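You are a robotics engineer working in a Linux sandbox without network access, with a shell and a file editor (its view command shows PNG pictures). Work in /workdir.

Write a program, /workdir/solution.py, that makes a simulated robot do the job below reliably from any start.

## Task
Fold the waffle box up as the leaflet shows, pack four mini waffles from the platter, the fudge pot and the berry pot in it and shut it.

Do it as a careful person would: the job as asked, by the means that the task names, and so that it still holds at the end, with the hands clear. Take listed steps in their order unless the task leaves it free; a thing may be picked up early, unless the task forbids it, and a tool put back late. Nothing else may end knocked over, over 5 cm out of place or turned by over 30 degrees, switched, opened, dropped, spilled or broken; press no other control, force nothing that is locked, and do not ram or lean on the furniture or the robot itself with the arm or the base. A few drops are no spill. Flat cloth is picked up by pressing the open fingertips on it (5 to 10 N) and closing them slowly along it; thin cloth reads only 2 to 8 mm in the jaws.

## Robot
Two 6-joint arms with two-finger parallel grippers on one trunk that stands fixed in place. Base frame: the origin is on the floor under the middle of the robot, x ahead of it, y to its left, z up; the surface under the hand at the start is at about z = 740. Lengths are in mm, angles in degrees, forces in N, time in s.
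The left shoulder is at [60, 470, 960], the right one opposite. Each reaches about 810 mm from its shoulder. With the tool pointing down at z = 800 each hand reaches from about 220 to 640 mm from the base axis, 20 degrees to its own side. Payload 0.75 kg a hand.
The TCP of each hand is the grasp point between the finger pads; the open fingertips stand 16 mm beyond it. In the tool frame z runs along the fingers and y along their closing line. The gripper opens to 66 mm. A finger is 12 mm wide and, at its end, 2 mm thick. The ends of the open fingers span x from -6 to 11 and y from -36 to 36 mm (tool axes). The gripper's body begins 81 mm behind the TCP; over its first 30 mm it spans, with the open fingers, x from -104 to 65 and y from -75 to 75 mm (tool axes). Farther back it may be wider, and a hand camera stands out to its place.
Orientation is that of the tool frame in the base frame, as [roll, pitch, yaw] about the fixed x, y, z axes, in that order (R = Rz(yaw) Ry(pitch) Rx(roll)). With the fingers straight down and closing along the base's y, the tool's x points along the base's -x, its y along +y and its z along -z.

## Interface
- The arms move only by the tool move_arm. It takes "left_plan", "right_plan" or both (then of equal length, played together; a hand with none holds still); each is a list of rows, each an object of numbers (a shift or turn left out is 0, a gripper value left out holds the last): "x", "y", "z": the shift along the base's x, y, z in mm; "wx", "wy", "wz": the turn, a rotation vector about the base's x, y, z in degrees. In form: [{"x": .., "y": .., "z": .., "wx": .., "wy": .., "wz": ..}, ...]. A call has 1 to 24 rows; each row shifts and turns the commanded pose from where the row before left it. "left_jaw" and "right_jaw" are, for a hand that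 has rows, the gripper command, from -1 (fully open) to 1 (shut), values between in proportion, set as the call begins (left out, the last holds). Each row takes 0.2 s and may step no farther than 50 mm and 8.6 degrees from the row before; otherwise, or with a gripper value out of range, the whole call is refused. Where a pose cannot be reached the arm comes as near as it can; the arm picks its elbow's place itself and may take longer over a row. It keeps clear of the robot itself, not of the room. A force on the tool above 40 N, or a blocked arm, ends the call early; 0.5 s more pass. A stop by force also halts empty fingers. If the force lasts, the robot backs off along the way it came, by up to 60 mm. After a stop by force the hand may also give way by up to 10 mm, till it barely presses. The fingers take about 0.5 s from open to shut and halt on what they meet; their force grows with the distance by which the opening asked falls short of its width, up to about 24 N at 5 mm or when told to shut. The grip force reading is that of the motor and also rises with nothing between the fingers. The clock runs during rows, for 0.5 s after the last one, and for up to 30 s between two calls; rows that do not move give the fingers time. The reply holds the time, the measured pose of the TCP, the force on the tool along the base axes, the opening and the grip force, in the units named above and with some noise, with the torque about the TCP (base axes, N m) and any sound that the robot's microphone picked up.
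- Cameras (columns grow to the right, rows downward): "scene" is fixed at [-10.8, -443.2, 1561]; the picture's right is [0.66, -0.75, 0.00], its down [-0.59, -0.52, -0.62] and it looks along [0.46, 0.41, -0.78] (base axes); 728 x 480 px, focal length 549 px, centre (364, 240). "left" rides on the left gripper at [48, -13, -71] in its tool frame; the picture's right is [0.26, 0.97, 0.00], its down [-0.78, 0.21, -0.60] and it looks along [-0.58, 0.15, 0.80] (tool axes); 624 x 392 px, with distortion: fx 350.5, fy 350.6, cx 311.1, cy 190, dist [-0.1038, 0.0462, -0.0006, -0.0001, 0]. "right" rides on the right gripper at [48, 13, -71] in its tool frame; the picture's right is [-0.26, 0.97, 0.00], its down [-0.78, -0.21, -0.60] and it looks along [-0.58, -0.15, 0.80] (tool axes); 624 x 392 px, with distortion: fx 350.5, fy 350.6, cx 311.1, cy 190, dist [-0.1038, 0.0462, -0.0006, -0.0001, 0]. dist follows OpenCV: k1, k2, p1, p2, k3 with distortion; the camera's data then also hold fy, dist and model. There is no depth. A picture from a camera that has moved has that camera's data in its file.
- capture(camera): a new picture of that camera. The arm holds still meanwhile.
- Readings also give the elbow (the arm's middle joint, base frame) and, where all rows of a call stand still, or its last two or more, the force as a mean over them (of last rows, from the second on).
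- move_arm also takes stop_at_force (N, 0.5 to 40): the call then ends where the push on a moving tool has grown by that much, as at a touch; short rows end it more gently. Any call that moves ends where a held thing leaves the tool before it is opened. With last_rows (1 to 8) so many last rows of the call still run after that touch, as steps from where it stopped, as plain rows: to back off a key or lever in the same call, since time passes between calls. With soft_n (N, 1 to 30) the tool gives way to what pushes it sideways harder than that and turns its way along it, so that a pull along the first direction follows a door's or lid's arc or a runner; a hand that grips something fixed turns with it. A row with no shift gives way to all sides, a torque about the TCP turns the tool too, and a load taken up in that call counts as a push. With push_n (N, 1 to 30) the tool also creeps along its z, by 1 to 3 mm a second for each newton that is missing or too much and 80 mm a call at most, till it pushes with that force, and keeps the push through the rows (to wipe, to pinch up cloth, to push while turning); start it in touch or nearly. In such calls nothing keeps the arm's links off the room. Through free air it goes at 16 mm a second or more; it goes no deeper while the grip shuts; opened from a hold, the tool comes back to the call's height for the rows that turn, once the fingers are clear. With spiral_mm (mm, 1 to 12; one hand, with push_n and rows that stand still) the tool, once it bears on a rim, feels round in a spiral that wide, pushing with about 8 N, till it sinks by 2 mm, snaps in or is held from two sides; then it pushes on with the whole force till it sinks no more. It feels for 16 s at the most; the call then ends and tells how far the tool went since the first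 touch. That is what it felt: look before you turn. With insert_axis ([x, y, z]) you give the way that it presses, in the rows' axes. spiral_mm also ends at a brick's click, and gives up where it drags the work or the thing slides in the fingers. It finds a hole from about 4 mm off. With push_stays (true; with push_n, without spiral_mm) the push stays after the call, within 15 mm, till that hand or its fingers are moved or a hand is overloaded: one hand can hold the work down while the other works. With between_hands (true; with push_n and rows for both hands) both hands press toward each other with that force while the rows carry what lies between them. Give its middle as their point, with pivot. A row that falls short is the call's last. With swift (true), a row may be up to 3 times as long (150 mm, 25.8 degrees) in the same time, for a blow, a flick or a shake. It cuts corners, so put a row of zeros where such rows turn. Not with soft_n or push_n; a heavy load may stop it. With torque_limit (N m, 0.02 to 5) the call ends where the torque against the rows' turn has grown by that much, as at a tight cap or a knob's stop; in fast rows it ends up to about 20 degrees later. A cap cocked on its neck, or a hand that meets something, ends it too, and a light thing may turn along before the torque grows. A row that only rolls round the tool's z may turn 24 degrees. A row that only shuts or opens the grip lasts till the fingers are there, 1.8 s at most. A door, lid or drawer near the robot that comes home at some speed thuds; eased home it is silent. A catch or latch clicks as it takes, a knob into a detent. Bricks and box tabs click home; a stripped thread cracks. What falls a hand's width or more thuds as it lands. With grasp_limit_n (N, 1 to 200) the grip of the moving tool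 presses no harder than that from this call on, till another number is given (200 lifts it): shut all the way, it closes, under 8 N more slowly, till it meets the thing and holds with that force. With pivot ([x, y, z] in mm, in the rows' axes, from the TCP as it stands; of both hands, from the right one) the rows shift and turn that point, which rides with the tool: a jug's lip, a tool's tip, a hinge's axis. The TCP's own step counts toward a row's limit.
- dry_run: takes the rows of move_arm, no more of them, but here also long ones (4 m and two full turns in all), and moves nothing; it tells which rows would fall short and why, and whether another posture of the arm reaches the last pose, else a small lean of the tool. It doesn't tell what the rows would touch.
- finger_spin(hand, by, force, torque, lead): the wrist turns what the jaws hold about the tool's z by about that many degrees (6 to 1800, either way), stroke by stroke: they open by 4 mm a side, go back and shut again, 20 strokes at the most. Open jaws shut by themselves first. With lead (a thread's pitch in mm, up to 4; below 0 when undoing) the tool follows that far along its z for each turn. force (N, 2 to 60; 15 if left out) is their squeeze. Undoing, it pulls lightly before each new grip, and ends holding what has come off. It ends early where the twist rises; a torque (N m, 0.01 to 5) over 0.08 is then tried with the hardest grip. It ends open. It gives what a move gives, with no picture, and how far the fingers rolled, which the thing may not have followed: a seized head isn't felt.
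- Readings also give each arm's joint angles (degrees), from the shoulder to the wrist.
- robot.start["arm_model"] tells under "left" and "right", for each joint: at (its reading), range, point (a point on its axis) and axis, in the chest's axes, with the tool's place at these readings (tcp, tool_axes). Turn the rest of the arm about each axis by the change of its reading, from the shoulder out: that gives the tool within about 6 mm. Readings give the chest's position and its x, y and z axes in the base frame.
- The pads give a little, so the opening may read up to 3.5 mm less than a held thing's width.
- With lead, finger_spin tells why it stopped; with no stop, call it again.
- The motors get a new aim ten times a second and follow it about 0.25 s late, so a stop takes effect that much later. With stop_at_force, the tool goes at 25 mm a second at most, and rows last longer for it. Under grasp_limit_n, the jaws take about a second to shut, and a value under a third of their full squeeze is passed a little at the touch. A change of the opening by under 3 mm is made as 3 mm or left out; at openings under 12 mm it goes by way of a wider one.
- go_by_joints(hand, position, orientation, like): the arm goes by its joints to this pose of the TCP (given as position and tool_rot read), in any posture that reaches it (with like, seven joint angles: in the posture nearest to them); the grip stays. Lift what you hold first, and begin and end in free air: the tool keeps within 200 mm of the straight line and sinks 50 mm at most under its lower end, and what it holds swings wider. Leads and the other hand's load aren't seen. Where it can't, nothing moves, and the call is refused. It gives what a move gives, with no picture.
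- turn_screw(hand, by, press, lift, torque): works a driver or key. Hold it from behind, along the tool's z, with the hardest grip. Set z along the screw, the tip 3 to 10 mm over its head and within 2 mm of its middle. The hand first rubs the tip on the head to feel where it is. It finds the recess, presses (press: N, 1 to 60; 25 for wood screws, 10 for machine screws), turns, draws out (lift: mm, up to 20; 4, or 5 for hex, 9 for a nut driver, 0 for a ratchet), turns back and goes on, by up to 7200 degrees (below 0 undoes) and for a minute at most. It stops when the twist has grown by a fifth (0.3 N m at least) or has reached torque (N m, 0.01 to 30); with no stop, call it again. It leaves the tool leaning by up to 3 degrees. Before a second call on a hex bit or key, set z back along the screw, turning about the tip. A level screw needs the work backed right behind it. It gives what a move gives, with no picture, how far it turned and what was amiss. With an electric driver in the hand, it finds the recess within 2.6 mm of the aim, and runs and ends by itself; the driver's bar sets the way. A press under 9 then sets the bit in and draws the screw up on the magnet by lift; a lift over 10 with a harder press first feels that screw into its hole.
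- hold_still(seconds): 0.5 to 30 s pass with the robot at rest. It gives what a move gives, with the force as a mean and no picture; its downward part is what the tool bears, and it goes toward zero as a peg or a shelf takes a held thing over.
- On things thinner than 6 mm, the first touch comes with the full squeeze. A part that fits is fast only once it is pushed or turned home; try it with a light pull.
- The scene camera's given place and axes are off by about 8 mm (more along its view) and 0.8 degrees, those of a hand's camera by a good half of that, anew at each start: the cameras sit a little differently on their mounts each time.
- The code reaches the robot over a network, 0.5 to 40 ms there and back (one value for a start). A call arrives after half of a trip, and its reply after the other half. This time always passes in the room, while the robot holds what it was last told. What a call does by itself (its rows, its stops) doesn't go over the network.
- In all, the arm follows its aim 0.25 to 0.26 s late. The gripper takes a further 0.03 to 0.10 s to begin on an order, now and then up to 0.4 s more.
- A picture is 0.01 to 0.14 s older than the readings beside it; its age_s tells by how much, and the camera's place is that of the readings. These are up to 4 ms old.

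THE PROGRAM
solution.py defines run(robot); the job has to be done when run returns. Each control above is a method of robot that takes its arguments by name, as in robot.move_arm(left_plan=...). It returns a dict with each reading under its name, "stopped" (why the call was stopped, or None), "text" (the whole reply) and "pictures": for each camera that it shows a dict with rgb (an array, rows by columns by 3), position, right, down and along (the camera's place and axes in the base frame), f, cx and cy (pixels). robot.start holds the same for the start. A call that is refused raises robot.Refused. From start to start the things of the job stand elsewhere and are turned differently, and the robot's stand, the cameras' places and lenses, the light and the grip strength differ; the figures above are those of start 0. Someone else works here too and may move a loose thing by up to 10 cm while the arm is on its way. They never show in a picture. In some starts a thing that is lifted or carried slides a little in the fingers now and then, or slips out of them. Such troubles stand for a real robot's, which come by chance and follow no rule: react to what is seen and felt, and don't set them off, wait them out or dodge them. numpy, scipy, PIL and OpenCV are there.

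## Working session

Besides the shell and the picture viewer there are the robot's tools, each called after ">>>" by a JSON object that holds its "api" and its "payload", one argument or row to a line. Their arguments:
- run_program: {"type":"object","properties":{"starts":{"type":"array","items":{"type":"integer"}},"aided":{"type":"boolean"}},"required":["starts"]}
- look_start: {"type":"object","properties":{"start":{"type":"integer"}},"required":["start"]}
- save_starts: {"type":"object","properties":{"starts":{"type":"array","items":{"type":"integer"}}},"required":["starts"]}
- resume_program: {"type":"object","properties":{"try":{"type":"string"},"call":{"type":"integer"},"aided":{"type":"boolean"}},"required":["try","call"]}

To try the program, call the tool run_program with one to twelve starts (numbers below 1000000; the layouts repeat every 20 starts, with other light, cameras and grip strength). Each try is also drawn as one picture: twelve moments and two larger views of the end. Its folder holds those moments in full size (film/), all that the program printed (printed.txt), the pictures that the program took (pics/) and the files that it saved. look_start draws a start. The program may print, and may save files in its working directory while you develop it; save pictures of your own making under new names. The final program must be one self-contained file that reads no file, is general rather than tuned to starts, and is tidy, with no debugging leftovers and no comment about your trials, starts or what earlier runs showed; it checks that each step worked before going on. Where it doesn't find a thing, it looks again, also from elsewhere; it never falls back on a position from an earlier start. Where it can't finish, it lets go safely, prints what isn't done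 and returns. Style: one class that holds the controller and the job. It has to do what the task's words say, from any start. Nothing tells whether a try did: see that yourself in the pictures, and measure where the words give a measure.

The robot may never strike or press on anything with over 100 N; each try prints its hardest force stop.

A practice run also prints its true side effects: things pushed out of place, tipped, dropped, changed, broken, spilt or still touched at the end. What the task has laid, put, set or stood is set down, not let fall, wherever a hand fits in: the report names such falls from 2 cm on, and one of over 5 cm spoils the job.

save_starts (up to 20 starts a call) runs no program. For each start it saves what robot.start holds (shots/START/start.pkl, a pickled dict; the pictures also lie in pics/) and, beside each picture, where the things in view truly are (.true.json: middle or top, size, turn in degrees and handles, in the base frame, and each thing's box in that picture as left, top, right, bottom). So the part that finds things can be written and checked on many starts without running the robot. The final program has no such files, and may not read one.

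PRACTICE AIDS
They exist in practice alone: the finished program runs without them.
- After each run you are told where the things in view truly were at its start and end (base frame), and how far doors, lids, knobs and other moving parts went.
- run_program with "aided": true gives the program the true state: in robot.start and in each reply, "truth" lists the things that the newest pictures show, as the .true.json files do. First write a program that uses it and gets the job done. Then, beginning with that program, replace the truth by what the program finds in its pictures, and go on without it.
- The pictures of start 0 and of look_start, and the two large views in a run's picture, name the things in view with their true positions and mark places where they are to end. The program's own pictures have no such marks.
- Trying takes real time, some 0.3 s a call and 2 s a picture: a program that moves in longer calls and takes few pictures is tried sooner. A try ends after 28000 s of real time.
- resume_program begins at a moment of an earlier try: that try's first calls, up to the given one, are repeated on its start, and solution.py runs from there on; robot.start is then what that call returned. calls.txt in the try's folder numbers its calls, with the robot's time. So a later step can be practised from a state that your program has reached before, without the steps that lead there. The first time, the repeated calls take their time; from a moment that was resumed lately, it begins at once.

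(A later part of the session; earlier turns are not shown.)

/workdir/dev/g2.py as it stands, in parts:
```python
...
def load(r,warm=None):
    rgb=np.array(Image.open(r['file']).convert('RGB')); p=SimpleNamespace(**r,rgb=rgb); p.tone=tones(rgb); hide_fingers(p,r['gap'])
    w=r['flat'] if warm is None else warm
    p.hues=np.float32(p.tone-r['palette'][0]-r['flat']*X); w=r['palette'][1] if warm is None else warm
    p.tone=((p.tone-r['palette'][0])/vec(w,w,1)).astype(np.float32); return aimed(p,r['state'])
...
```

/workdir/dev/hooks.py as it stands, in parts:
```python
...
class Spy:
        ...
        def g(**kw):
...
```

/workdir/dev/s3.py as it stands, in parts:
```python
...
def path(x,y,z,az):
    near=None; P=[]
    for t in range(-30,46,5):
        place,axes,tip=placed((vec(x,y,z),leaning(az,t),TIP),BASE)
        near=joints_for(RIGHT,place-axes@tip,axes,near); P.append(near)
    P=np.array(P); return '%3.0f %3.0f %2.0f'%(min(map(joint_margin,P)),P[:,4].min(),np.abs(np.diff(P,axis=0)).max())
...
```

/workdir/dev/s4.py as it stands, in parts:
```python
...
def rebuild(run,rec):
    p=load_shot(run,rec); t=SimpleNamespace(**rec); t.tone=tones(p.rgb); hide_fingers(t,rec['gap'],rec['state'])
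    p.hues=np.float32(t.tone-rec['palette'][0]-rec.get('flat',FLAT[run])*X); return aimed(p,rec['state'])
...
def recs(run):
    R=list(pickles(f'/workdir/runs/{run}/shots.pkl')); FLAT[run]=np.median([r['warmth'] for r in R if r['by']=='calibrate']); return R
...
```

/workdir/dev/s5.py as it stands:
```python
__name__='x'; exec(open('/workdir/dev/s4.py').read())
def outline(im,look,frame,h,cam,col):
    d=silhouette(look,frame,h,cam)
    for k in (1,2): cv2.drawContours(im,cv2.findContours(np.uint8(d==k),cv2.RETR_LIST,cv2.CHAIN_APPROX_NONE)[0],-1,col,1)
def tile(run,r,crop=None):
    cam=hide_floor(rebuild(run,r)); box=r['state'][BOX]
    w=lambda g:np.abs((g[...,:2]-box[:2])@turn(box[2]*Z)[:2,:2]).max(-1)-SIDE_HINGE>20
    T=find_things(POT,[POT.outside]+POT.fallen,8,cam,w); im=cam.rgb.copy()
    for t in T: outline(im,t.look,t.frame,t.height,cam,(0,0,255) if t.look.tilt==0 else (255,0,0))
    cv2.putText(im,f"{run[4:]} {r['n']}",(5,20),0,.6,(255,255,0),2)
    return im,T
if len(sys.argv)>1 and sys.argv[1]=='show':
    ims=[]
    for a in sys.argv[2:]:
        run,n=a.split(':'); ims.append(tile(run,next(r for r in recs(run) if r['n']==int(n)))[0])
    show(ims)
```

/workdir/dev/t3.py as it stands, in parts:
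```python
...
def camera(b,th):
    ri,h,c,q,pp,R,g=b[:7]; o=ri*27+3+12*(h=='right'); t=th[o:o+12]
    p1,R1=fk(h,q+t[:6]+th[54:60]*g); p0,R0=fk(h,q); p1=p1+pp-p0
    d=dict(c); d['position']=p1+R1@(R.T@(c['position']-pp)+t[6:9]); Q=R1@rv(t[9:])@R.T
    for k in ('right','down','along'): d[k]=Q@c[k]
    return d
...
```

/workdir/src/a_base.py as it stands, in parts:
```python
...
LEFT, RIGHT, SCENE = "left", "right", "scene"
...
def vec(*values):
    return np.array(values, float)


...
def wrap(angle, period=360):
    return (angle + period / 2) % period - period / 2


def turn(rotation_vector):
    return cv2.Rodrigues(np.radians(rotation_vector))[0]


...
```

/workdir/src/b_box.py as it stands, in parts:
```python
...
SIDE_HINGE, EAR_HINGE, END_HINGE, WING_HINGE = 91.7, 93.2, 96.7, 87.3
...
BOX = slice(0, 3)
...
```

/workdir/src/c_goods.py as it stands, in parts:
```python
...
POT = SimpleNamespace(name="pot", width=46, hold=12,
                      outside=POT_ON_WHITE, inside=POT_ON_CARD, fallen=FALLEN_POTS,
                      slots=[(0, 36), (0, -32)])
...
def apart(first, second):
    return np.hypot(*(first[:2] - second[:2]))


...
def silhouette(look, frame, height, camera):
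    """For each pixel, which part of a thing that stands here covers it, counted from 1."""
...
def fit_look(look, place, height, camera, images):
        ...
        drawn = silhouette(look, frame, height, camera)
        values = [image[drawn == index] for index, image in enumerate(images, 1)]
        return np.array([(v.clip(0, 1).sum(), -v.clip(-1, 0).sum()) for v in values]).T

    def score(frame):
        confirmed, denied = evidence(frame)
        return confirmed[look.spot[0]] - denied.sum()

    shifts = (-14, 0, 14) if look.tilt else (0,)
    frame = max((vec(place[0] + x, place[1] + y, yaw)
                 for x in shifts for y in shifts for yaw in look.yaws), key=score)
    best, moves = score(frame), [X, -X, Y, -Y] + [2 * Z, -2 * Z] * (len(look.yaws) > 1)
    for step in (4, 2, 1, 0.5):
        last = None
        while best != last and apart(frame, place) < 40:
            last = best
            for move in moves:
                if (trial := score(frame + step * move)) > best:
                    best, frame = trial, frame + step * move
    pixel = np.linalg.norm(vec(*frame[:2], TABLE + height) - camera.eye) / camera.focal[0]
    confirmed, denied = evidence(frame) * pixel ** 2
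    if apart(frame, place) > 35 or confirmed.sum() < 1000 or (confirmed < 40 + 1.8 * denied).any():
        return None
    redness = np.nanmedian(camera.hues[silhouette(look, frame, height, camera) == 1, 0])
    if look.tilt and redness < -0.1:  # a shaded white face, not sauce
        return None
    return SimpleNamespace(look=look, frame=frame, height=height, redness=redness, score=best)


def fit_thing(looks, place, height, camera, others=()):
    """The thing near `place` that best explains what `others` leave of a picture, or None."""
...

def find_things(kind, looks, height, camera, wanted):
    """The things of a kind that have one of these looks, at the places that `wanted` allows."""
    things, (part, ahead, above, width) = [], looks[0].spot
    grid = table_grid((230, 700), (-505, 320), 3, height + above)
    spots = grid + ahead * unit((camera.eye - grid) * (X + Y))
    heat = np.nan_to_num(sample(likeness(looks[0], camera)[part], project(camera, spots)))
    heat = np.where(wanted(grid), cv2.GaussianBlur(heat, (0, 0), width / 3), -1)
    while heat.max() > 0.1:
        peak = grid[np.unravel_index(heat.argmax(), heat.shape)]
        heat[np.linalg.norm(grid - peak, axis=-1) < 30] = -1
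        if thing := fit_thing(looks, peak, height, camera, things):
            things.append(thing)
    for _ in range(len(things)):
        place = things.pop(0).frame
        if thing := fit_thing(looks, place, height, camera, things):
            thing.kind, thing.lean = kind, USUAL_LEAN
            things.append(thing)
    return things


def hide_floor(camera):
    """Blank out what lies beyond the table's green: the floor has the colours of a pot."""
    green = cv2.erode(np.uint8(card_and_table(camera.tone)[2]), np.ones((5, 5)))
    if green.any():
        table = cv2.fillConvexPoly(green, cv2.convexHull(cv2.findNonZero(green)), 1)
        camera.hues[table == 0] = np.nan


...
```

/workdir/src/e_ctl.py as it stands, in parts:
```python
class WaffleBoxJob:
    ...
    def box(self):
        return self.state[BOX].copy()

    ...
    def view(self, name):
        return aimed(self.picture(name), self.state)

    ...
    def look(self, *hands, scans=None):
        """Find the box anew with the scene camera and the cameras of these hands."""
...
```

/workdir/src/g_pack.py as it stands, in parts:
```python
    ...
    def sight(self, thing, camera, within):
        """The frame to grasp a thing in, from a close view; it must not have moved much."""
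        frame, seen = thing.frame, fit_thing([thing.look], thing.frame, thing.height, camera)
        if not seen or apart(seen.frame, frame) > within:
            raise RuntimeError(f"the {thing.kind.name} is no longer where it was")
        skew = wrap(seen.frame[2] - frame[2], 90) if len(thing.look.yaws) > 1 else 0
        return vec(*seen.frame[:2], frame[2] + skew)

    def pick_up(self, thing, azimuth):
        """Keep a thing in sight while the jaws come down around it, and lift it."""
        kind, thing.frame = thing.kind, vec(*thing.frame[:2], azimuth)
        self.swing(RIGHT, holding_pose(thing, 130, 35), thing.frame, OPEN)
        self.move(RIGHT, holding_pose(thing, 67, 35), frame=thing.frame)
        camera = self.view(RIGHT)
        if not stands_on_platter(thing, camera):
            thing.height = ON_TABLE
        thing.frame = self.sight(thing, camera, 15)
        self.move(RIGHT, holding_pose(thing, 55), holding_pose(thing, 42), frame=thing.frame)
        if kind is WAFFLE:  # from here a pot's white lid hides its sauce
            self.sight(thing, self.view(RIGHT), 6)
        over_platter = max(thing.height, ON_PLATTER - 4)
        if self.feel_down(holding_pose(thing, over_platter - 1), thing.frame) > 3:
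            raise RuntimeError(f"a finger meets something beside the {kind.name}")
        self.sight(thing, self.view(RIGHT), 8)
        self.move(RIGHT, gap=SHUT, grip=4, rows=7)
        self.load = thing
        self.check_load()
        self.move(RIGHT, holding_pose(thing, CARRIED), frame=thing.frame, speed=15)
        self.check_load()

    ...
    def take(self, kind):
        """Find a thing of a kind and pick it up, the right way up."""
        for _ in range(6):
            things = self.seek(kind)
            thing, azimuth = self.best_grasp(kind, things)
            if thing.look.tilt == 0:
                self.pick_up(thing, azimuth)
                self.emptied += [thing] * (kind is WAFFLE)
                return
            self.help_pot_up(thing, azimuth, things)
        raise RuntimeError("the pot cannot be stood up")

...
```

```bash
cd /workdir; for d in runs/125_start*; do echo "--- $d"; sed -n '/^== 0/,$p' $d/log.txt | grep -E 'LAID|HALF|TAKEN|seek|pick|ERR|GAVE|^== |lay|before|STOP' | sed -E 's/^ +//; s/ERR.*:[0-9]+ /ERR /; s/before release +held/rel/; s/ h 8.0//; s/#[0-9]+ pick p/pick/' | cut -c1-70 | tr '\n' ';' | sed 's/== /\n== /g'; echo; done
```

```text
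--- runs/125_start0

== 0 #306 t381;#308 seek p(105 -371|-1);pick(105 -371|9) az 10 41.4;TAKEN  held(2 2 8|0) g41;rel(2 1 8|0) g41;pick(-76 -327|44) az -45 h 8 41.4;lay [ 447.3 -325.7  -82.6] 3.636363636363633;rel(-2 6 2|80) g41;LAID ([465.0, -319.0, 769.0], -74.0, 80);
== 1 #415 t513;#417 seek p(-13 -375|89)T79;pick(-13 -375|-2)T79 az -1 33.1;rel(-6 -3 10|82) g33;#470 seek p(-67 -411|-45)T79;pick(-66 -412|-42)T79 az -45 42.3;rel(-7 7 2|5) g42;#523 seek p(-66 -403|-1);ERR a finger meets something beside the pot;#545 seek p(-66 -403|-1);pick(-68 -403|9) az 10 41.0;TAKEN  held(1 1 6|0) g41;rel(1 0 7|0) g41;pick(-77 -328|44) az -45 h 8 42.5;lay [ 391.5 -276.8   74.3] 3.636363636363633;rel(-2 -4 3|80) g42;LAID ([388.0, -280.0, 769.0], -67.0, 80);
== 2 #653 t828;#655 seek p(-90 -336|252)T79;pick(-89 -337|-22)T79 az -18 32.8;rel(-2 0 12|85) g33;#709 seek p(-63 -407|-46)T79;pick(-62 -408|-46)T79 az -46 43.4;rel(-7 6 1|6) g43;#759 seek p(-68 -404|-1);pick(-68 -404|9) az 10 41.4;TAKEN  held(-2 0 5|0) g41;
--- runs/125_start1

== 0 #306 t386;#308 seek p(96 -379|7);pick(96 -379|17) az 10 41.7;TAKEN  held(10 1 8|0) g42;rel(9 -0 8|0) g42;pick(-67 -419|-38) az -45 h 8 41.9;lay [ 436.1 -264.5  -64.1] 5.545454545454568;rel(4 3 2|80) g42;LAID ([448.0, -259.0, 769.0], -139.0, 80);
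== 1 #414 t518;#416 seek p(-38 -312|116)T79;pick(-37 -312|24)T79 az 26 33.2;rel(4 -2 13|83) g33;#469 seek p(-71 -419|-42)T79;pick(-70 -419|-40)T79 az -42 42.6;rel(13 -7 8|41) g42;#519 seek p(-57 -434|7);pick(-58 -434|17) az 10 41.4;TAKEN  held(9 0 7|0) g41;rel(8 -0 7|0) g41;pick(-66 -419|-38) az -45 h 8 42.0;lay [ 409. -367.  -45.] 1.7272727272727408;rel(3 2 6|80) g42;HALF ([423.0, -355.0, 769.0], 76.0, 80);#629 seek p(-62 -408|131)T79;pick(-62 -407|-49)T79 az -49 39.2;rel(-2 6 2|180) g39;LAID ([415.0, -348.0, 764.0], -34.0, 180);
== 2 #679 t854;#681 seek p(-70 -400|0)T180;pick(-70 -400|-45)T180 az -45 40.2;rel(3 2 2|104) g40;#727 seek p(-78 -406|-46)T79;pick(-77 -406|-42)T79 az -46 42.4;rel(-0 4 2|4) g42;#779 seek p(-79 -415|7);pick(-78 -415|17) az 10 41.4;TAKEN  held(9 1 6|0) g41;
--- runs/125_start11

== 0 #306 t384;#308 seek p(111 -387|7);pick(111 -387|17) az 10 43.4;TAKEN  held(-1 -1 1|1) g43;rel(-1 -1 1|0) g43;pick(-47 -281|-38) az -45 h 8 41.9;lay [ 401.6 -305.1    9.1] 5.545454545454547;rel(-3 -2 0|77) g42;LAID ([399.0, -302.0, 769.0], -78.0, 80);
== 1 #413 t516;#415 seek p(29 -345|7);ERR the pot is not in the jaws;#453 seek p(29 -340|7);ERR the pot is not in the jaws;#489 seek p(-14 -350|186)T79;ERR the pot is no longer where it was;#524 seek p(-13 -349|186)T79;pick(-13 -349|7)T79 az 6 42.1;rel(-2 -0 10|80) g42;#577 seek p(26 -373|-46)T79;pick(27 -374|-45)T79 az -46 44.2;rel(-7 3 -0|0) g44;#628 seek p(22 -370|7);pick(21 -370|17) az 10 41.6;TAKEN  held(1 -0 6|0) g42;rel(1 -1 6|0) g41;pick(-45 -280|-38) az -45 h 8 42.1;lay [ 365.5 -232.5  -45. ] 3.6363636363636758;rel(-5 2 2|80) g42;HALF ([367.0, -225.0, 769.0], 46.0, 80);#737 seek p(-45 -273|133)T79;pick(-45 -273|-48)T79 az -47 39.3;rel(-10 6 2|179) g39;LAID ([359.0, -216.0, 764.0], 27.0, 180);
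== 2 #787 t993;#789 seek p(-52 -264|0)T180;pick(-52 -264|10)T180 az 10 40.0;rel(-1 -2 7|180) g40;#843 seek p(28 -376|0)T180;pick(27 -376|-45)T180 az -45 40.3;rel(-5 2 -0|104) g40;#889 seek p(20 -368|-48)T79;pick(22 -369|-44)T79 az -48 44.2;rel(-8 5 -1|2) g44;#939 seek p(21 -370|7);pick(20 -370|17) az 10 41.6;TAKEN  held(2 -0 6|0) g42;
--- runs/125_start2

== 0 #303 t388;#305 seek p(104 -440|8);pick(104 -439|18) az 10 42.2;TAKEN  held(9 4 7|1) g42;rel(10 2 7|0) g41;pick(-57 -347|-37) az -45 h 8 41.4;lay [ 413.5 -323.1   56.6] 7.9999999999999645;rel(4 -4 3|78) g41;LAID ([419.0, -330.0, 769.0], -28.0, 80);
== 1 #410 t525;#412 seek p(-24 -433|-121)T79;pick(-24 -430|-10)T79 az -31 32.9;rel(7 3 -13|88) g32;#451 seek p(23 -430|-47)T79;pick(24 -430|-42)T79 az -47 41.8;rel(-2 7 3|0) g42;#502 seek p(14 -429|8);pick(14 -429|18) az 10 41.1;TAKEN  held(7 3 9|0) g41;rel(7 2 9|0) g41;pick(-61 -348|-37) az -45 h 8 40.7;lay [ 398.3 -296.     0. ] 5.545454545454568;rel(-2 0 3|80) g41;LAID ([397.0, -289.0, 769.0], 86.0, 80);
== 2 #608 t774;#610 seek p(-4 -385|8);ERR the pot is not in the jaws;#646 seek p(-5 -381|8);ERR the pot is not in the jaws;#682 seek p(-46 -406|186)T79;ERR the pot is no longer where it was;#699 seek p(-8 -425|8);ERR the pot is no longer where it was;#716 seek p(-46 -411|184)T79;pick(-46 -407|6)T79 az 4 41.8;rel(5 1 12|80) g41;#770 seek p(11 -445|308)T79;pick(13 -443|312)T79 az 308 42.2;rel(-2 8 2|4) g42;#821 seek p(12 -430|8);pick(13 -430|18) az 10 41.1;TAKEN  held(5 2 7|0) g41;
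--- runs/125_start5

== 0 #324 t410;#326 seek p(81 -356|1);pick(80 -356|11) az 10 43.0;TAKEN  held(3 2 2|1) g43;rel(2 0 6|0) g42;pick(-84 -401|-44) az -45 h 8 41.4;lay [ 462.5 -277.3    2.8] 3.6363636363636545;rel(-3 0 1|80) g41;LAID ([460.0, -270.0, 769.0], -75.0, 80);
== 1 #432 t545;#434 seek p(45 -288|1);ERR the pot is not in the jaws;#470 seek p(45 -292|1);ERR the pot is no longer where it was;#505 seek p(1 -300|177)T79;ERR the pot is no longer where it was;#540 seek p(51 -303|1);ERR the pot is no longer where it was;#577 seek p(2 -303|175)T79;pick(2 -298|0)T79 az -5 42.3;rel(2 2 15|80) g42;#630 seek p(-78 -395|316)T79;pick(-75 -393|318)T79 az 316 41.6;rel(-6 8 1|0) g42;#679 seek p(-93 -394|1);pick(-93 -393|11) az 10 41.4;TAKEN  held(4 1 7|1) g41;rel(3 1 8|0) g41;pick(-84 -402|-44) az -45 h 8 41.4;lay [ 370.  -374.5  -45. ] 5.545454545454568;rel(-2 6 4|76) g41;HALF ([380.0, -359.0, 769.0], 50.0, 80);#786 seek p(-78 -389|126)T79;pick(-77 -387|-53)T79 az -54 38.6;rel(-4 10 2|158) g39;LAID ([374.0, -350.0, 764.0], -9.0, 180);
== 2 #833 t1067;#835 seek p(-83 -379|0)T180;ERR the pot is no longer where it was;#870 seek p(-83 -379|0)T180;pick(-84 -378|-45)T180 az -45 40.9;rel(-2 5 2|103) g41;#915 seek p(-80 -372|-36)T79;pick(-78 -373|-35)T79 az -36 42.1;rel(-4 7 2|0) g42;#967 seek p(-91 -395|1);pick(-92 -395|11) az 10 41.6;TAKEN  held(4 1 7|0) g42;
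--- runs/125_start7

== 0 #306 t384;#308 seek p(85 -359|-20);pick(83 -360|-10) az 10 41.6;TAKEN  held(-3 4 4|1) g42;rel(-4 3 7|0) g41;pick(-95 -299|25) az -45 h 8 41.4;lay [ 446.3 -269.3   49.6] 5.5454545454545965;rel(-8 1 2|80) g41;LAID ([437.0, -269.0, 769.0], -34.0, 80);
== 1 #414 t521;#416 seek p(33 -275|-20);ERR the pot is no longer where it was;#431 seek p(34 -275|-20);ERR the pot is no longer where it was;#448 seek p(-2 -292|228)T79;pick(-3 -293|49)T79 az 48 41.6;rel(-4 3 10|80) g42;#500 seek p(-91 -389|-52)T79;ERR the pot is no longer where it was;#535 seek p(-81 -379|59)T79;pick(-88 -384|-47)T79 az -31 39.3;rel(-3 4 10|80) g39;#590 seek p(-75 -370|56)T79;pick(-77 -372|-38)T79 az -34 33.2;rel(-2 3 10|83) g33;#645 seek p(-83 -383|47)T79;ERR the pot is no longer where it was;#680 seek p(-82 -383|50)T79;pick(-81 -384|48)T79 az 50 33.2;rel(-3 1 10|82) g33;#733 seek p(-82 -385|48)T79;pick(-82 -386|46)T79 az 48 39.0;rel(-3 3 11|80) g39;#787 seek p(-82 -381|315)T79;pick(-79 -382|317)T79 az 315 42.9;rel(-9 13 -1|5) g43;#838 seek p(-91 -375|-20);pick(-92 -374|-10) az 10 41.4;TAKEN  held(-4 4 5|0) g41;rel(-5 3 7|0) g41;pick(-97 -300|25) az -45 h 8 42.2;lay [ 349. -277.  -45.] 3.636363636363633;rel(-5 9 4|80) g42;HALF ([342.0, -269.0, 769.0], 67.0, 80);#948 seek p(-97 -292|135)T79;pick(-97 -293|-46)T79 az -45 38.2;rel(-8 13 0|155) g38;LAID ([338.0, -261.0, 764.0], -32.0, 180);
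== 2 #994 t1294;#996 seek p(-102 -285|0)T180;pick(-102 -285|10)T180 az 10 40.5;rel(-4 5 7|180) g40;#1050 seek p(-84 -380|0)T180;ERR the pot is no longer where it was;#1085 seek p(-83 -380|0)T180;pick(-83 -380|-45)T180 az -45 40.1;rel(-5 9 1|105) g40;#1131 seek p(-96 -374|-47)T79;pick(-92 -376|-46)T79 az -47 43.1;rel(-8 12 0|6) g43;#1182 seek p(-89 -376|-20);pick(-92 -376|-10) az 10 41.4;TAKEN  held(-4 3 6|0) g41;
```

```bash
cd /workdir; python3 dev/s5.py show 125_start11:415 125_start2:610 125_start2:699 125_start5:434 125_start5:540 125_start7:416 125_start7:535 125_start7:590 125_start7:645; for a in 11:489 5:505 5:835 7:500 7:645 7:1050; do echo "-- $a"; sed -n "/#${a#*:} seek p/,/ERR/p" runs/125_start${a%:*}/trace.txt | grep -E 'true|sight|felt [0-9]' | cut -c1-170; done; grep -A1 -E '#(535|590|680|733|787) seek p' runs/125_start7/log.txt | grep true
```

```text
-- 11:489
      true m(148 -539 10|7 0) m(87 -539 10|7 0) m(26 -539 10|7 0) m(-34 -540 10|7 0) f(-91 -539 16|-3 0) b(-13 -350 29|19 80)
    #492 sight [1. 1.]
    #511 felt 0.0 F 1.9 1.9 1.0 2.5 1.7 2.1 1.5 1.9 1.5 1.1 2.4 2.2 2.3 1.9 1.3 1.1 1.3 1.7
    #512 sight None
ERR take:1651 help_pot_up:1636 pick_up:1925 pick_up:1594 sight:1976 sight:1928 sight:1575 the pot is no longer where it was
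-- 5:505
      true m(111 -517 10|1 0) m(51 -517 10|0 0) m(-8 -517 10|1 0) m(-72 -518 10|0 0) f(-129 -518 16|16 0) b(6 -298 29|16 80)
    #508 sight [1.  1.5]
    #527 felt 0.0 F 2.5 1.4 2.3 1.5 1.5 1.3 1.1 1.0 1.7 1.2 2.2 1.7 2.5 2.4 2.2 2.5 1.5 2.4
    #528 sight None
ERR take:1651 help_pot_up:1636 pick_up:1925 pick_up:1594 sight:1976 sight:1928 sight:1575 the pot is no longer where it was
-- 5:835
      true m(111 -517 10|1 0) m(51 -517 10|0 0) m(-8 -517 10|1 0) m(-72 -518 10|0 0) f(-129 -518 16|16 0) b(-80 -378 24|-8 180)
    #838 sight [-0.5  0.5]
    #857 felt 0.0 F 1.4 1.4 1.1 2.6 2.2 1.7 2.9 1.5 1.7 0.8 1.8 1.3 0.5 1.0 1.1 1.8 1.0 2.0
    #858 sight None
ERR take:1651 help_pot_up:1632 pick_up:1925 pick_up:1594 sight:1976 sight:1928 sight:1575 the pot is no longer where it was
-- 7:500
      true m(113 -510 10|-20 0) m(50 -510 10|-20 0) m(-9 -510 10|-20 0) m(-71 -509 10|-20 0) f(-128 -511 16|-12 0) b(-98 -390 29|45 80)
    #503 sight [ 0.  -2.5]
    #522 felt 0.0 F 1.5 1.2 2.1 1.7 2.0 2.1 1.1 0.9 1.5 0.7 2.1 1.9 0.5 1.5 1.2 2.0 1.2 2.0
    #523 sight [-3.5 17.5]
ERR take:1651 help_pot_up:1632 pick_up:1925 pick_up:1594 sight:1976 sight:1928 sight:1575 the pot is no longer where it was
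-- 7:645
      true m(113 -510 10|-20 0) m(50 -510 10|-20 0) m(-9 -510 10|-20 0) m(-71 -509 10|-20 0) f(-128 -511 16|-12 0) b(-87 -380 28|-34 80)
    #648 sight [ 1. -3.]
    #667 felt 0.0 F 2.1 1.4 2.0 1.8 3.2 2.1 1.8 1.1 1.8 1.5 2.0 1.2 2.0 1.4 1.8 1.2 1.6 1.7
    #668 sight None
ERR take:1651 help_pot_up:1636 pick_up:1925 pick_up:1594 sight:1976 sight:1928 sight:1575 the pot is no longer where it was
-- 7:1050
      true m(113 -510 10|-20 0) m(50 -510 10|-20 0) m(-9 -510 10|-20 0) m(-71 -509 10|-20 0) f(-128 -511 16|-12 0) b(-89 -379 24|-17 180)
    #1053 sight [ 0.5 -0.5]
    #1072 felt 0.0 F 0.5 1.0 1.7 1.0 2.3 1.1 1.0 1.5 1.6 1.7 1.9 2.0 1.9 1.7 1.5 2.9 2.4 1.6
    #1073 sight None
ERR take:1651 help_pot_up:1632 pick_up:1925 pick_up:1594 sight:1976 sight:1928 sight:1575 the pot is no longer where it was
      true m(113 -510 10|-20 0) m(50 -510 10|-20 0) m(-9 -510 10|-20 0) m(-71 -509 10|-20 0) f(-128 -511 16|-12 0) b(-98 -390 29|45 80)
      true m(113 -510 10|-20 0) m(50 -510 10|-20 0) m(-9 -510 10|-20 0) m(-71 -509 10|-20 0) f(-128 -511 16|-12 0) b(-89 -380 28|-31 80)
      true m(113 -510 10|-20 0) m(50 -510 10|-20 0) m(-9 -510 10|-20 0) m(-71 -509 10|-20 0) f(-128 -511 16|-12 0) b(-87 -380 28|-34 80)
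      true m(113 -510 10|-20 0) m(50 -510 10|-20 0) m(-9 -510 10|-20 0) m(-71 -509 10|-20 0) f(-128 -511 16|-12 0) b(-87 -384 28|-31 80)
      true m(113 -510 10|-20 0) m(50 -510 10|-20 0) m(-9 -510 10|-20 0) m(-71 -509 10|-20 0) f(-128 -511 16|-12 0) b(-86 -380 28|-31 80)
```

View /tmp/m.png

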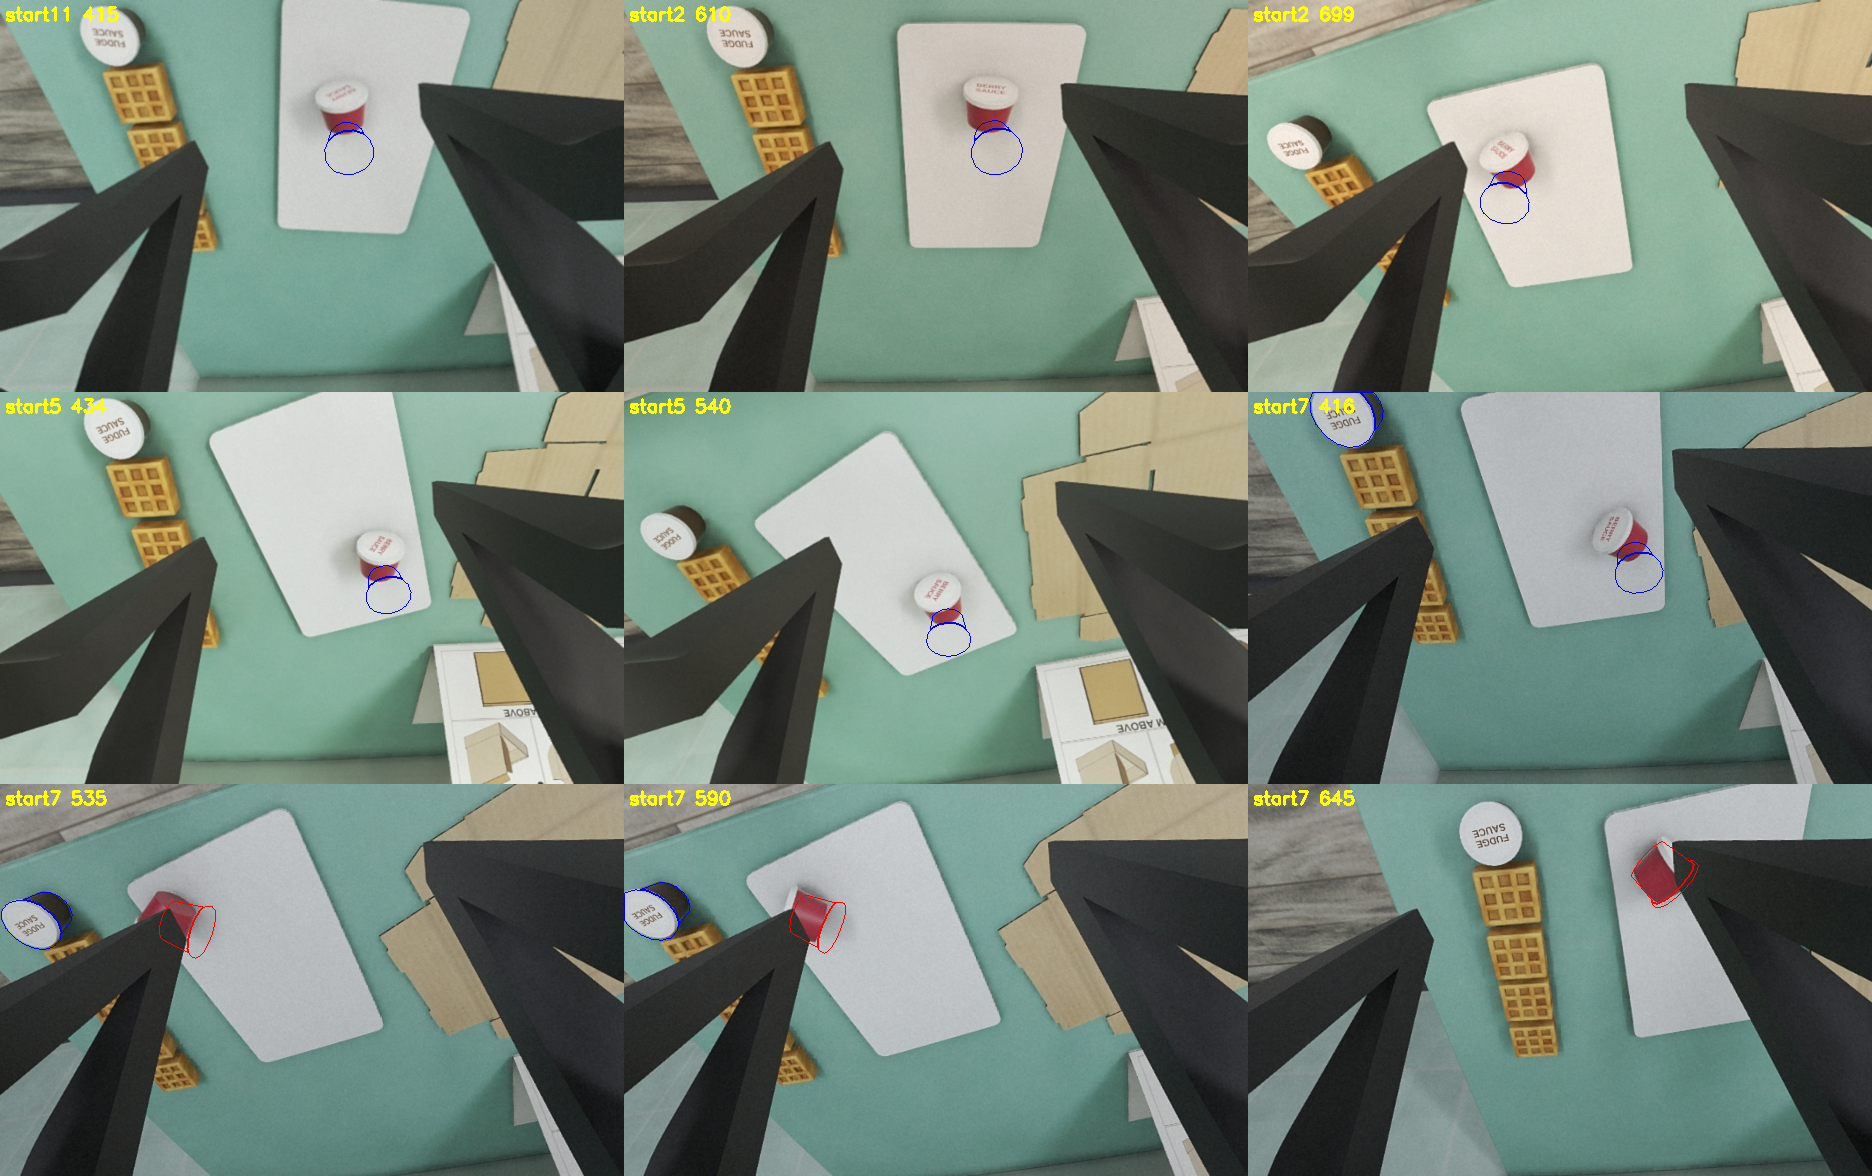

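```bash
cd /workdir; python3 - <<'E'
def sub(f,a,b,n=1):
    s=open(f).read(); assert s.count(a)>=1,(f,a); assert n==0 or s.count(a)==n,(f,a,s.count(a)); open(f,'w').write(s.replace(a,b))
c='src/c_goods.py'
sub(c,'''    shifts = (-14, 0, 14) if look.tilt else (0,)
''','''    sweep = 42 if look.tilt else 0  # `place` is only a rough guess for a thing that has fallen
    shifts = range(-sweep, sweep + 1, 14)
''')
sub(c,'apart(frame, place) < 40:','apart(frame, place) < 40 + sweep:')
sub(c,'''    if apart(frame, place) > 35 or confirmed.sum() < 1000 or (confirmed < 40 + 1.8 * denied).any():
''','''    if (apart(frame, place) > 35 + sweep or confirmed.sum() < 1000
            or (confirmed < 40 + 1.8 * denied).any()):
''')
sub(c,'''def find_things(''','''def in_full_view(thing, camera):
    drawn = silhouette(thing.look, thing.frame, thing.height, camera)
    hidden = np.pad(np.isnan(camera.hues[1:-1, 1:-1, 0]), 1, constant_values=True)
    return not hidden[cv2.dilate(drawn, np.ones((5, 5))) > 0].any()


def find_things(''')
sub(c,'''        place = things.pop(0).frame
        if thing := fit_thing(looks, place, height, camera, things):
''','''        first = things.pop(0)
        if thing := fit_thing([first.look], first.frame, height, camera, things):
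''')
sub(c,'''            things.append(thing)
    return things
''','''            things.append(thing)
    return [thing for thing in things if thing.look.tilt == 0 or in_full_view(thing, camera)]
''')
sub('src/g_pack.py','''        self.sight(thing, self.view(RIGHT), 8)
''','''        if thing.look.tilt == 0:
            self.sight(thing, self.view(RIGHT), 8)
''')
E
cat > dev/s9.py <<'E'
# all stored survey views of the pot experiments against the truth
__name__='x'; exec(open('/workdir/dev/s4.py').read())
for run in sys.argv[1:]:
    out=[]; t0=time.time()
    for r in recs(run):
        if r['by'] not in('seek','gallery','tell'): continue
        tr=[q for q in r['truth'] if 'pot' in q['name']]
        if not any(q['tilt']>40 for q in tr) and r['n']%3: continue
        cam=hide_floor(rebuild(run,r)); box=r['state'][BOX]
        w=lambda g:(np.abs((g[...,:2]-box[:2])@turn(box[2]*Z)[:2,:2]).max(-1)-SIDE_HINGE>20)&(g[...,1]<box[1]+60)
        T=find_things(POT,[POT.outside]+POT.fallen,8,cam,w); s=''
        for t in T:
            m=min(tr,key=lambda q:apart(vec(*q['centre']),t.frame),default=None); d=apart(vec(*m['centre']),t.frame) if m else 999
            if m and m['tilt']<40 and t.look.tilt==0 and d<16: continue
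            s+=f" [{'BAD ' if d>16 or abs(m['tilt']-t.look.tilt)>40 else ''}{t.look.tilt}/{m and m['tilt']} d{d:.0f} h{wrap(t.frame[2]):.0f} s{t.score:.0f}]"
        if s or any(q['tilt']>40 for q in tr): out.append(f"{r['n']}:{s or ' -'}")
    print(run,'%.0fs'%(time.time()-t0),*out,sep='  ',flush=True)
E
(python3 dev/s9.py 125_start11 125_start2 125_start5 123_start6 123_start5 > /tmp/a.txt 2>&1 &  python3 dev/s9.py 125_start7 125_start0 125_start1 123_start2 123_start7 > /tmp/b.txt 2>&1; wait); cat /tmp/a.txt /tmp/b.txt
```

```text
125_start11  56s  413: [79/80 d1 h-173 s861]  415: [79/80 d0 h-172 s854]  453: [79/80 d1 h-173 s872]  489: [79/80 d1 h-174 s393]  524: [79/80 d1 h-174 s797]  577: [79/80 d2 h-46 s1579]  735: -  737: [79/80 d0 h132 s1185]  787: -  789: -  843: [180/180 d1 h0 s1729]  889: [79/80 d0 h-48 s1366]
125_start2  60s  410: [79/80 d7 h-121 s1040]  412: [79/80 d7 h-121 s1050]  451: [79/80 d8 h-47 s1310]  608: -  610: -  646: -  682: [79/80 d9 h-173 s408]  699: [79/80 d6 h-175 s801]  714: -  716: [79/80 d9 h-176 s779]  770: -
125_start5  63s  432: [79/80 d3 h-180 s564]  434: [79/80 d3 h179 s576]  470: [79/80 d3 h179 s557]  505: [79/80 d5 h175 s344]  540: [79/80 d2 h-180 s446]  575: -  577: -  630: -  784: [79/80 d3 h129 s1148]  786: -  833: [180/180 d3 h0 s2135]  835: [180/180 d3 h0 s2150]  870: [180/180 d3 h0 s2169]  915: [79/80 d3 h-36 s1658]
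123_start6  68s  326: [79/80 d7 h130 s1765]  328: [79/80 d7 h129 s1307]  330: [79/80 d10 h131 s2163]  332: -  334: -  336: -  338: -  340: [79/80 d8 h131 s1437]  348: [79/80 d7 h129 s1768]  391: -
123_start5  83s  285: [BAD 0/0 d201 h0 s245] [BAD 0/0 d241 h0 s40]  323: [79/80 d4 h2 s905]  325: [79/80 d3 h4 s622]  327: -  329: [79/80 d5 h1 s838]  331: [BAD 0/0 d202 h0 s232]  333: -  335: -  337: [79/80 d4 h-2 s1008]  345: [79/80 d4 h2 s976]  387: -
125_start7  145s  414: [79/80 d6 h-131 s792]  416: [79/80 d6 h-129 s779]  431: [79/80 d6 h-131 s782]  446: -  448: [79/80 d6 h-134 s977]  500: [79/80 d6 h-48 s917]  535: -  590: -  643: -  645: -  680: -  733: -  787: -  944: -  946: -  948: [79/80 d6 h135 s1281]  994: -  996: -  1050: [180/180 d6 h0 s2327]  1085: [180/180 d6 h0 s2341]  1131: [79/80 d4 h-47 s1935]
125_start0  22s  415: [79/80 d1 h88 s1046]  417: [79/80 d1 h89 s1051]  470: [79/80 d0 h-45 s1480]  653: [79/80 d0 h-107 s1086]  655: [79/80 d1 h-108 s1107]  709: [79/80 d0 h-46 s1416]
125_start1  44s  414: -  416: -  469: [79/80 d8 h-42 s1436]  627: [79/80 d8 h132 s803]  629: [79/80 d8 h131 s802]  679: [180/180 d7 h0 s1771]  681: [180/180 d7 h0 s1764]  727: [79/80 d8 h-46 s1357]
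123_start2  62s  344: [79/80 d6 h-50 s759]  346: [79/80 d5 h-43 s883]  348: -  350: [79/80 d5 h-50 s859]  352: -  354: [79/80 d6 h-40 s1230]  356: -  358: [79/80 d6 h-38 s1024]  360: [79/80 d5 h-60 s721]  412: [79/80 d6 h-47 s1032]  464: -
123_start7  39s
```

```bash
cd /workdir; python3 dev/s5.py show 123_start5:285 123_start5:331 123_start5:387 123_start6:391 125_start2:610 125_start1:416
```

```text
(no output)
```

View /tmp/m.png

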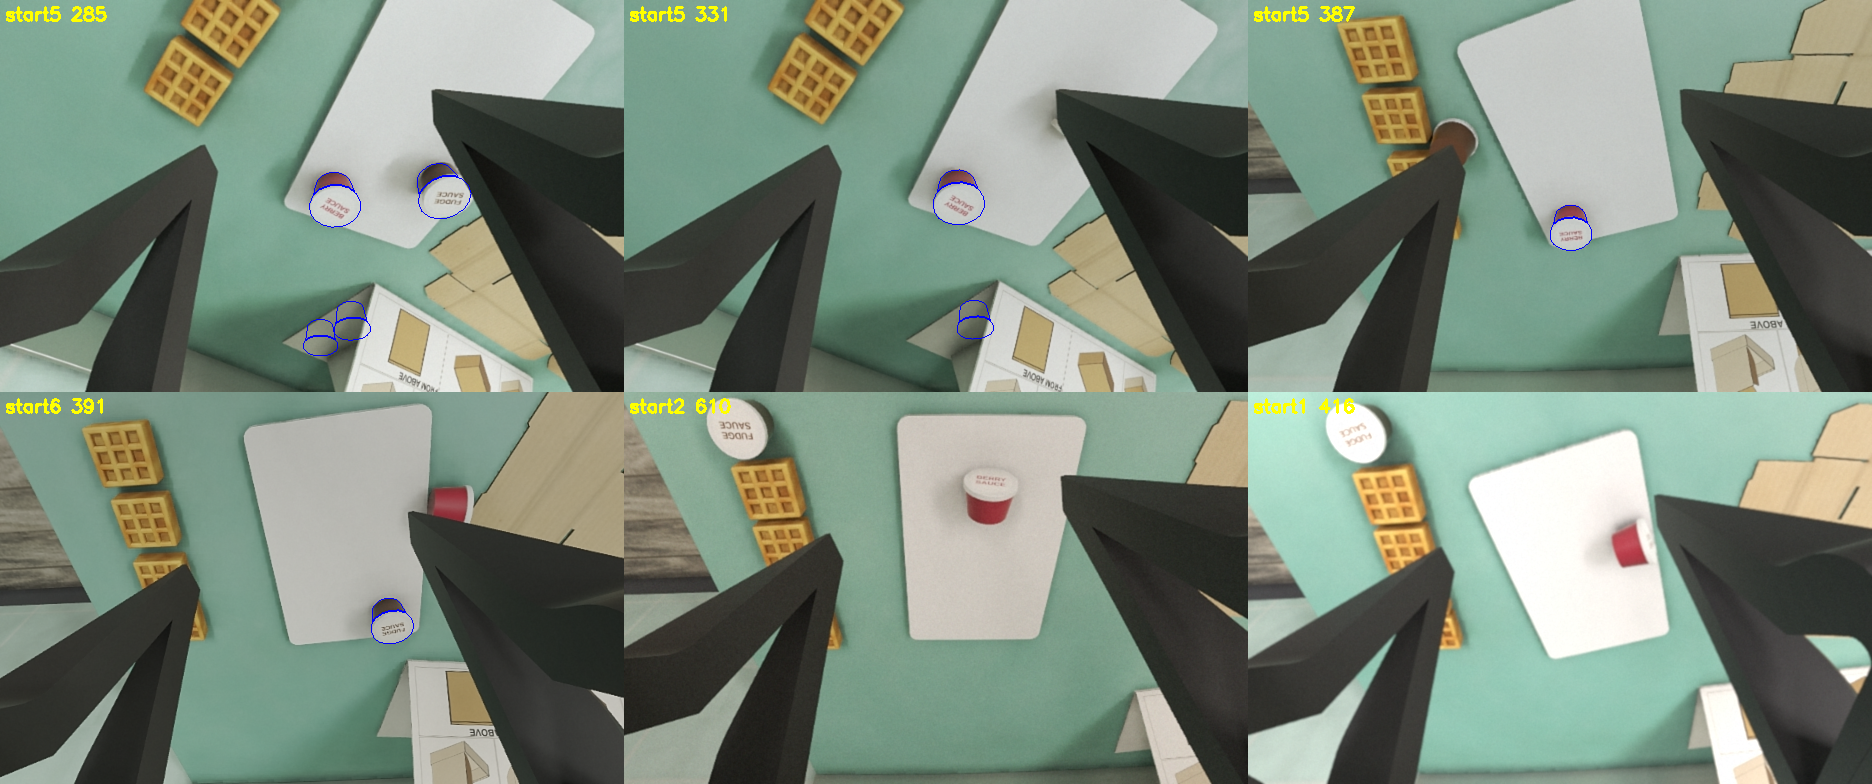

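```bash
cd /workdir; cat > dev/s10.py <<'E'
__name__='x'; exec(open('/workdir/dev/s4.py').read())
rows=[]
for run in sys.argv[2:]:
    R=[r for r in recs(run) if r['by'] in('seek','gallery','tell')]
    if run[:3] in('119','121','122'): R=R[-2:]
    elif run[:3]=='123': R=[r for r in R if r['by']=='gallery'][:16]
    for r in R:
        tr=[q for q in r['truth'] if 'pot' in q['name']]
        if any(q['tilt']>10 for q in tr): continue
        cam=hide_floor(rebuild(run,r)); box=r['state'][BOX]
        w=lambda g:(np.abs((g[...,:2]-box[:2])@turn(box[2]*Z)[:2,:2]).max(-1)-SIDE_HINGE>20)&(g[...,1]<box[1]+60)
        for t in find_things(POT,[POT.outside],8,cam,w):
            m=min(tr,key=lambda q:apart(vec(*q['centre']),t.frame),default=None); d=apart(vec(*m['centre']),t.frame) if m else 999
            s=silhouette(t.look,t.frame,8,cam); a,b=[np.nanmedian(cam.hues[s==k],0) for k in(1,2)]
            rows.append((m['name'][0] if d<30 else 'X',run,r['n'],*t.frame[:2],*a,*b,t.score))
pickle.dump(rows,open(sys.argv[1],'wb'))
E
cd runs; A=$(ls -d 119_* 121_* 123_* | tr '\n' ' '); B=$(ls -d 122_* 124_* 125_* | tr '\n' ' '); cd ..; (python3 dev/s10.py /tmp/r1.pkl $A 2>&1 | tail -3 & python3 dev/s10.py /tmp/r2.pkl $B 2>&1 | tail -3; wait); python3 - <<'E'
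import pickle,numpy as np
np.set_printoptions(precision=2,suppress=True,linewidth=200)
R=pickle.load(open('/tmp/r1.pkl','rb'))+pickle.load(open('/tmp/r2.pkl','rb'))
for k in 'fb':
    A=np.array([r[5:] for r in R if r[0]==k]); A=np.c_[A,A[:,5]-A[:,2],A[:,0]-A[:,3]]; print(k,len(A)); print(np.percentile(A,[0,2,50,98,100],axis=0))
for r in R:
    if r[0]=='X': a=np.array(r[3:]); print(r[1],r[2],a,'%.2f %.2f'%(a[7]-a[4],a[2]-a[5]))
E
```

```text
  File "<string>", line 8, in recs
  File "<string>", line 41, in pickles
FileNotFoundError: [Errno 2] No such file or directory: '/workdir/runs/122_start1012/shots.pkl'
  File "<string>", line 8, in recs
  File "<string>", line 41, in pickles
FileNotFoundError: [Errno 2] No such file or directory: '/workdir/runs/121_start1000/shots.pkl'Traceback (most recent call last):
  File "<stdin>", line 3, in <module>
FileNotFoundError: [Errno 2] No such file or directory: '/tmp/r1.pkl'
```

```bash
cd /workdir; sed -i "s/in('119','121','122')/in('119','113','111','103')/" dev/s10.py; cd runs; A=$(for d in 119_* 113_* 123_*; do [ -f $d/shots.pkl ] && echo $d; done); B=$(for d in 111_* 103_* 124_* 125_*; do [ -f $d/shots.pkl ] && echo $d; done); cd ..; (python3 dev/s10.py /tmp/r1.pkl $A 2>&1 | tail -3 & python3 dev/s10.py /tmp/r2.pkl $B 2>&1 | tail -3; wait); python3 - <<'E'
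import pickle,numpy as np,os
np.set_printoptions(precision=2,suppress=True,linewidth=200)
R=sum((pickle.load(open(f,'rb')) for f in('/tmp/r1.pkl','/tmp/r2.pkl') if os.path.exists(f)),[])
for k in 'fb':
    A=np.array([r[5:] for r in R if r[0]==k]); A=np.c_[A,A[:,5]-A[:,2],A[:,0]-A[:,3]]; print(k,len(A)); print(np.percentile(A,[0,2,50,98,100],axis=0))
for r in R:
    if r[0]=='X': a=np.array(r[3:]); print(r[1],r[2],a,'%.2f %.2f'%(a[7]-a[4],a[2]-a[5]))
E
```

```text
                  ~~~~^^^^^
  File "<string>", line 8, in recs
KeyError: 'warmth'
                  ~~~~^^^^^
  File "<string>", line 8, in recs
KeyError: 'warmth'Traceback (most recent call last):
  File "<stdin>", line 5, in <module>
IndexError: too many indices for array: array is 1-dimensional, but 2 were indexed
```

```bash
cd /workdir; python3 - <<'E'
s=open('dev/s10.py').read().replace("    R=[r for r in recs(run) if r['by'] in('seek','gallery','tell')]\n","    try: R=[r for r in recs(run) if r['by'] in('seek','gallery','tell')]\n    except KeyError: continue\n"); open('dev/s10.py','w').write(s)
E
cd runs; A=$(for d in 119_* 123_*; do [ -f $d/shots.pkl ] && echo $d; done); B=$(for d in 113_* 124_* 125_*; do [ -f $d/shots.pkl ] && echo $d; done); cd ..; (python3 dev/s10.py /tmp/r1.pkl $A 2>&1 | tail -3 & python3 dev/s10.py /tmp/r2.pkl $B 2>&1 | tail -3; wait); python3 - <<'E'
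import pickle,numpy as np,os
np.set_printoptions(precision=2,suppress=True,linewidth=200)
R=sum((pickle.load(open(f,'rb')) for f in('/tmp/r1.pkl','/tmp/r2.pkl') if os.path.exists(f)),[])
for k in 'fb':
    A=np.array([r[5:] for r in R if r[0]==k]); A=np.c_[A,A[:,5]-A[:,2],A[:,0]-A[:,3]]; print(k,len(A)); print(np.percentile(A,[0,2,50,98,100],axis=0))
for r in R:
    if r[0]=='X': a=np.array(r[3:]); print(r[1],r[2],a,'%.2f %.2f'%(a[7]-a[4],a[2]-a[5]))
E
```

```text
f 151
[[ -0.3   -0.12  -0.97  -0.27   0.05   0.22 -11.48   0.47  -0.1 ]
 [ -0.25  -0.11  -0.91  -0.24   0.06   0.26  28.99   0.64  -0.09]
 [ -0.06  -0.02  -0.59  -0.19   0.07   0.32 282.56   0.93   0.13]
 [ -0.01   0.01  -0.3   -0.15   0.1    0.47 424.05   1.35   0.17]
 [ -0.     0.02  -0.09  -0.15   0.11   0.47 804.09   1.37   0.19]]
b 197
[[ -0.02   0.01  -0.7   -0.27   0.05   0.22 126.18   0.36   0.16]
 [  0.03   0.06  -0.56  -0.25   0.06   0.26 146.96   0.4    0.21]
 [  0.3    0.1   -0.31  -0.19   0.08   0.35 333.62   0.66   0.5 ]
 [  0.46   0.13  -0.04  -0.14   0.11   0.41 610.13   0.88   0.65]
 [  0.49   0.14  -0.01  -0.14   0.11   0.44 705.72   1.01   0.66]]
123_start5 285 [ 670.5  -175.     -0.18   -0.02   -0.14   -0.2    -0.04   -0.33  245.34] -0.18 0.02
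123_start5 285 [ 728.   -178.     -0.18   -0.02   -0.07   -0.18   -0.02   -0.09   40.24] -0.02 0.00
```

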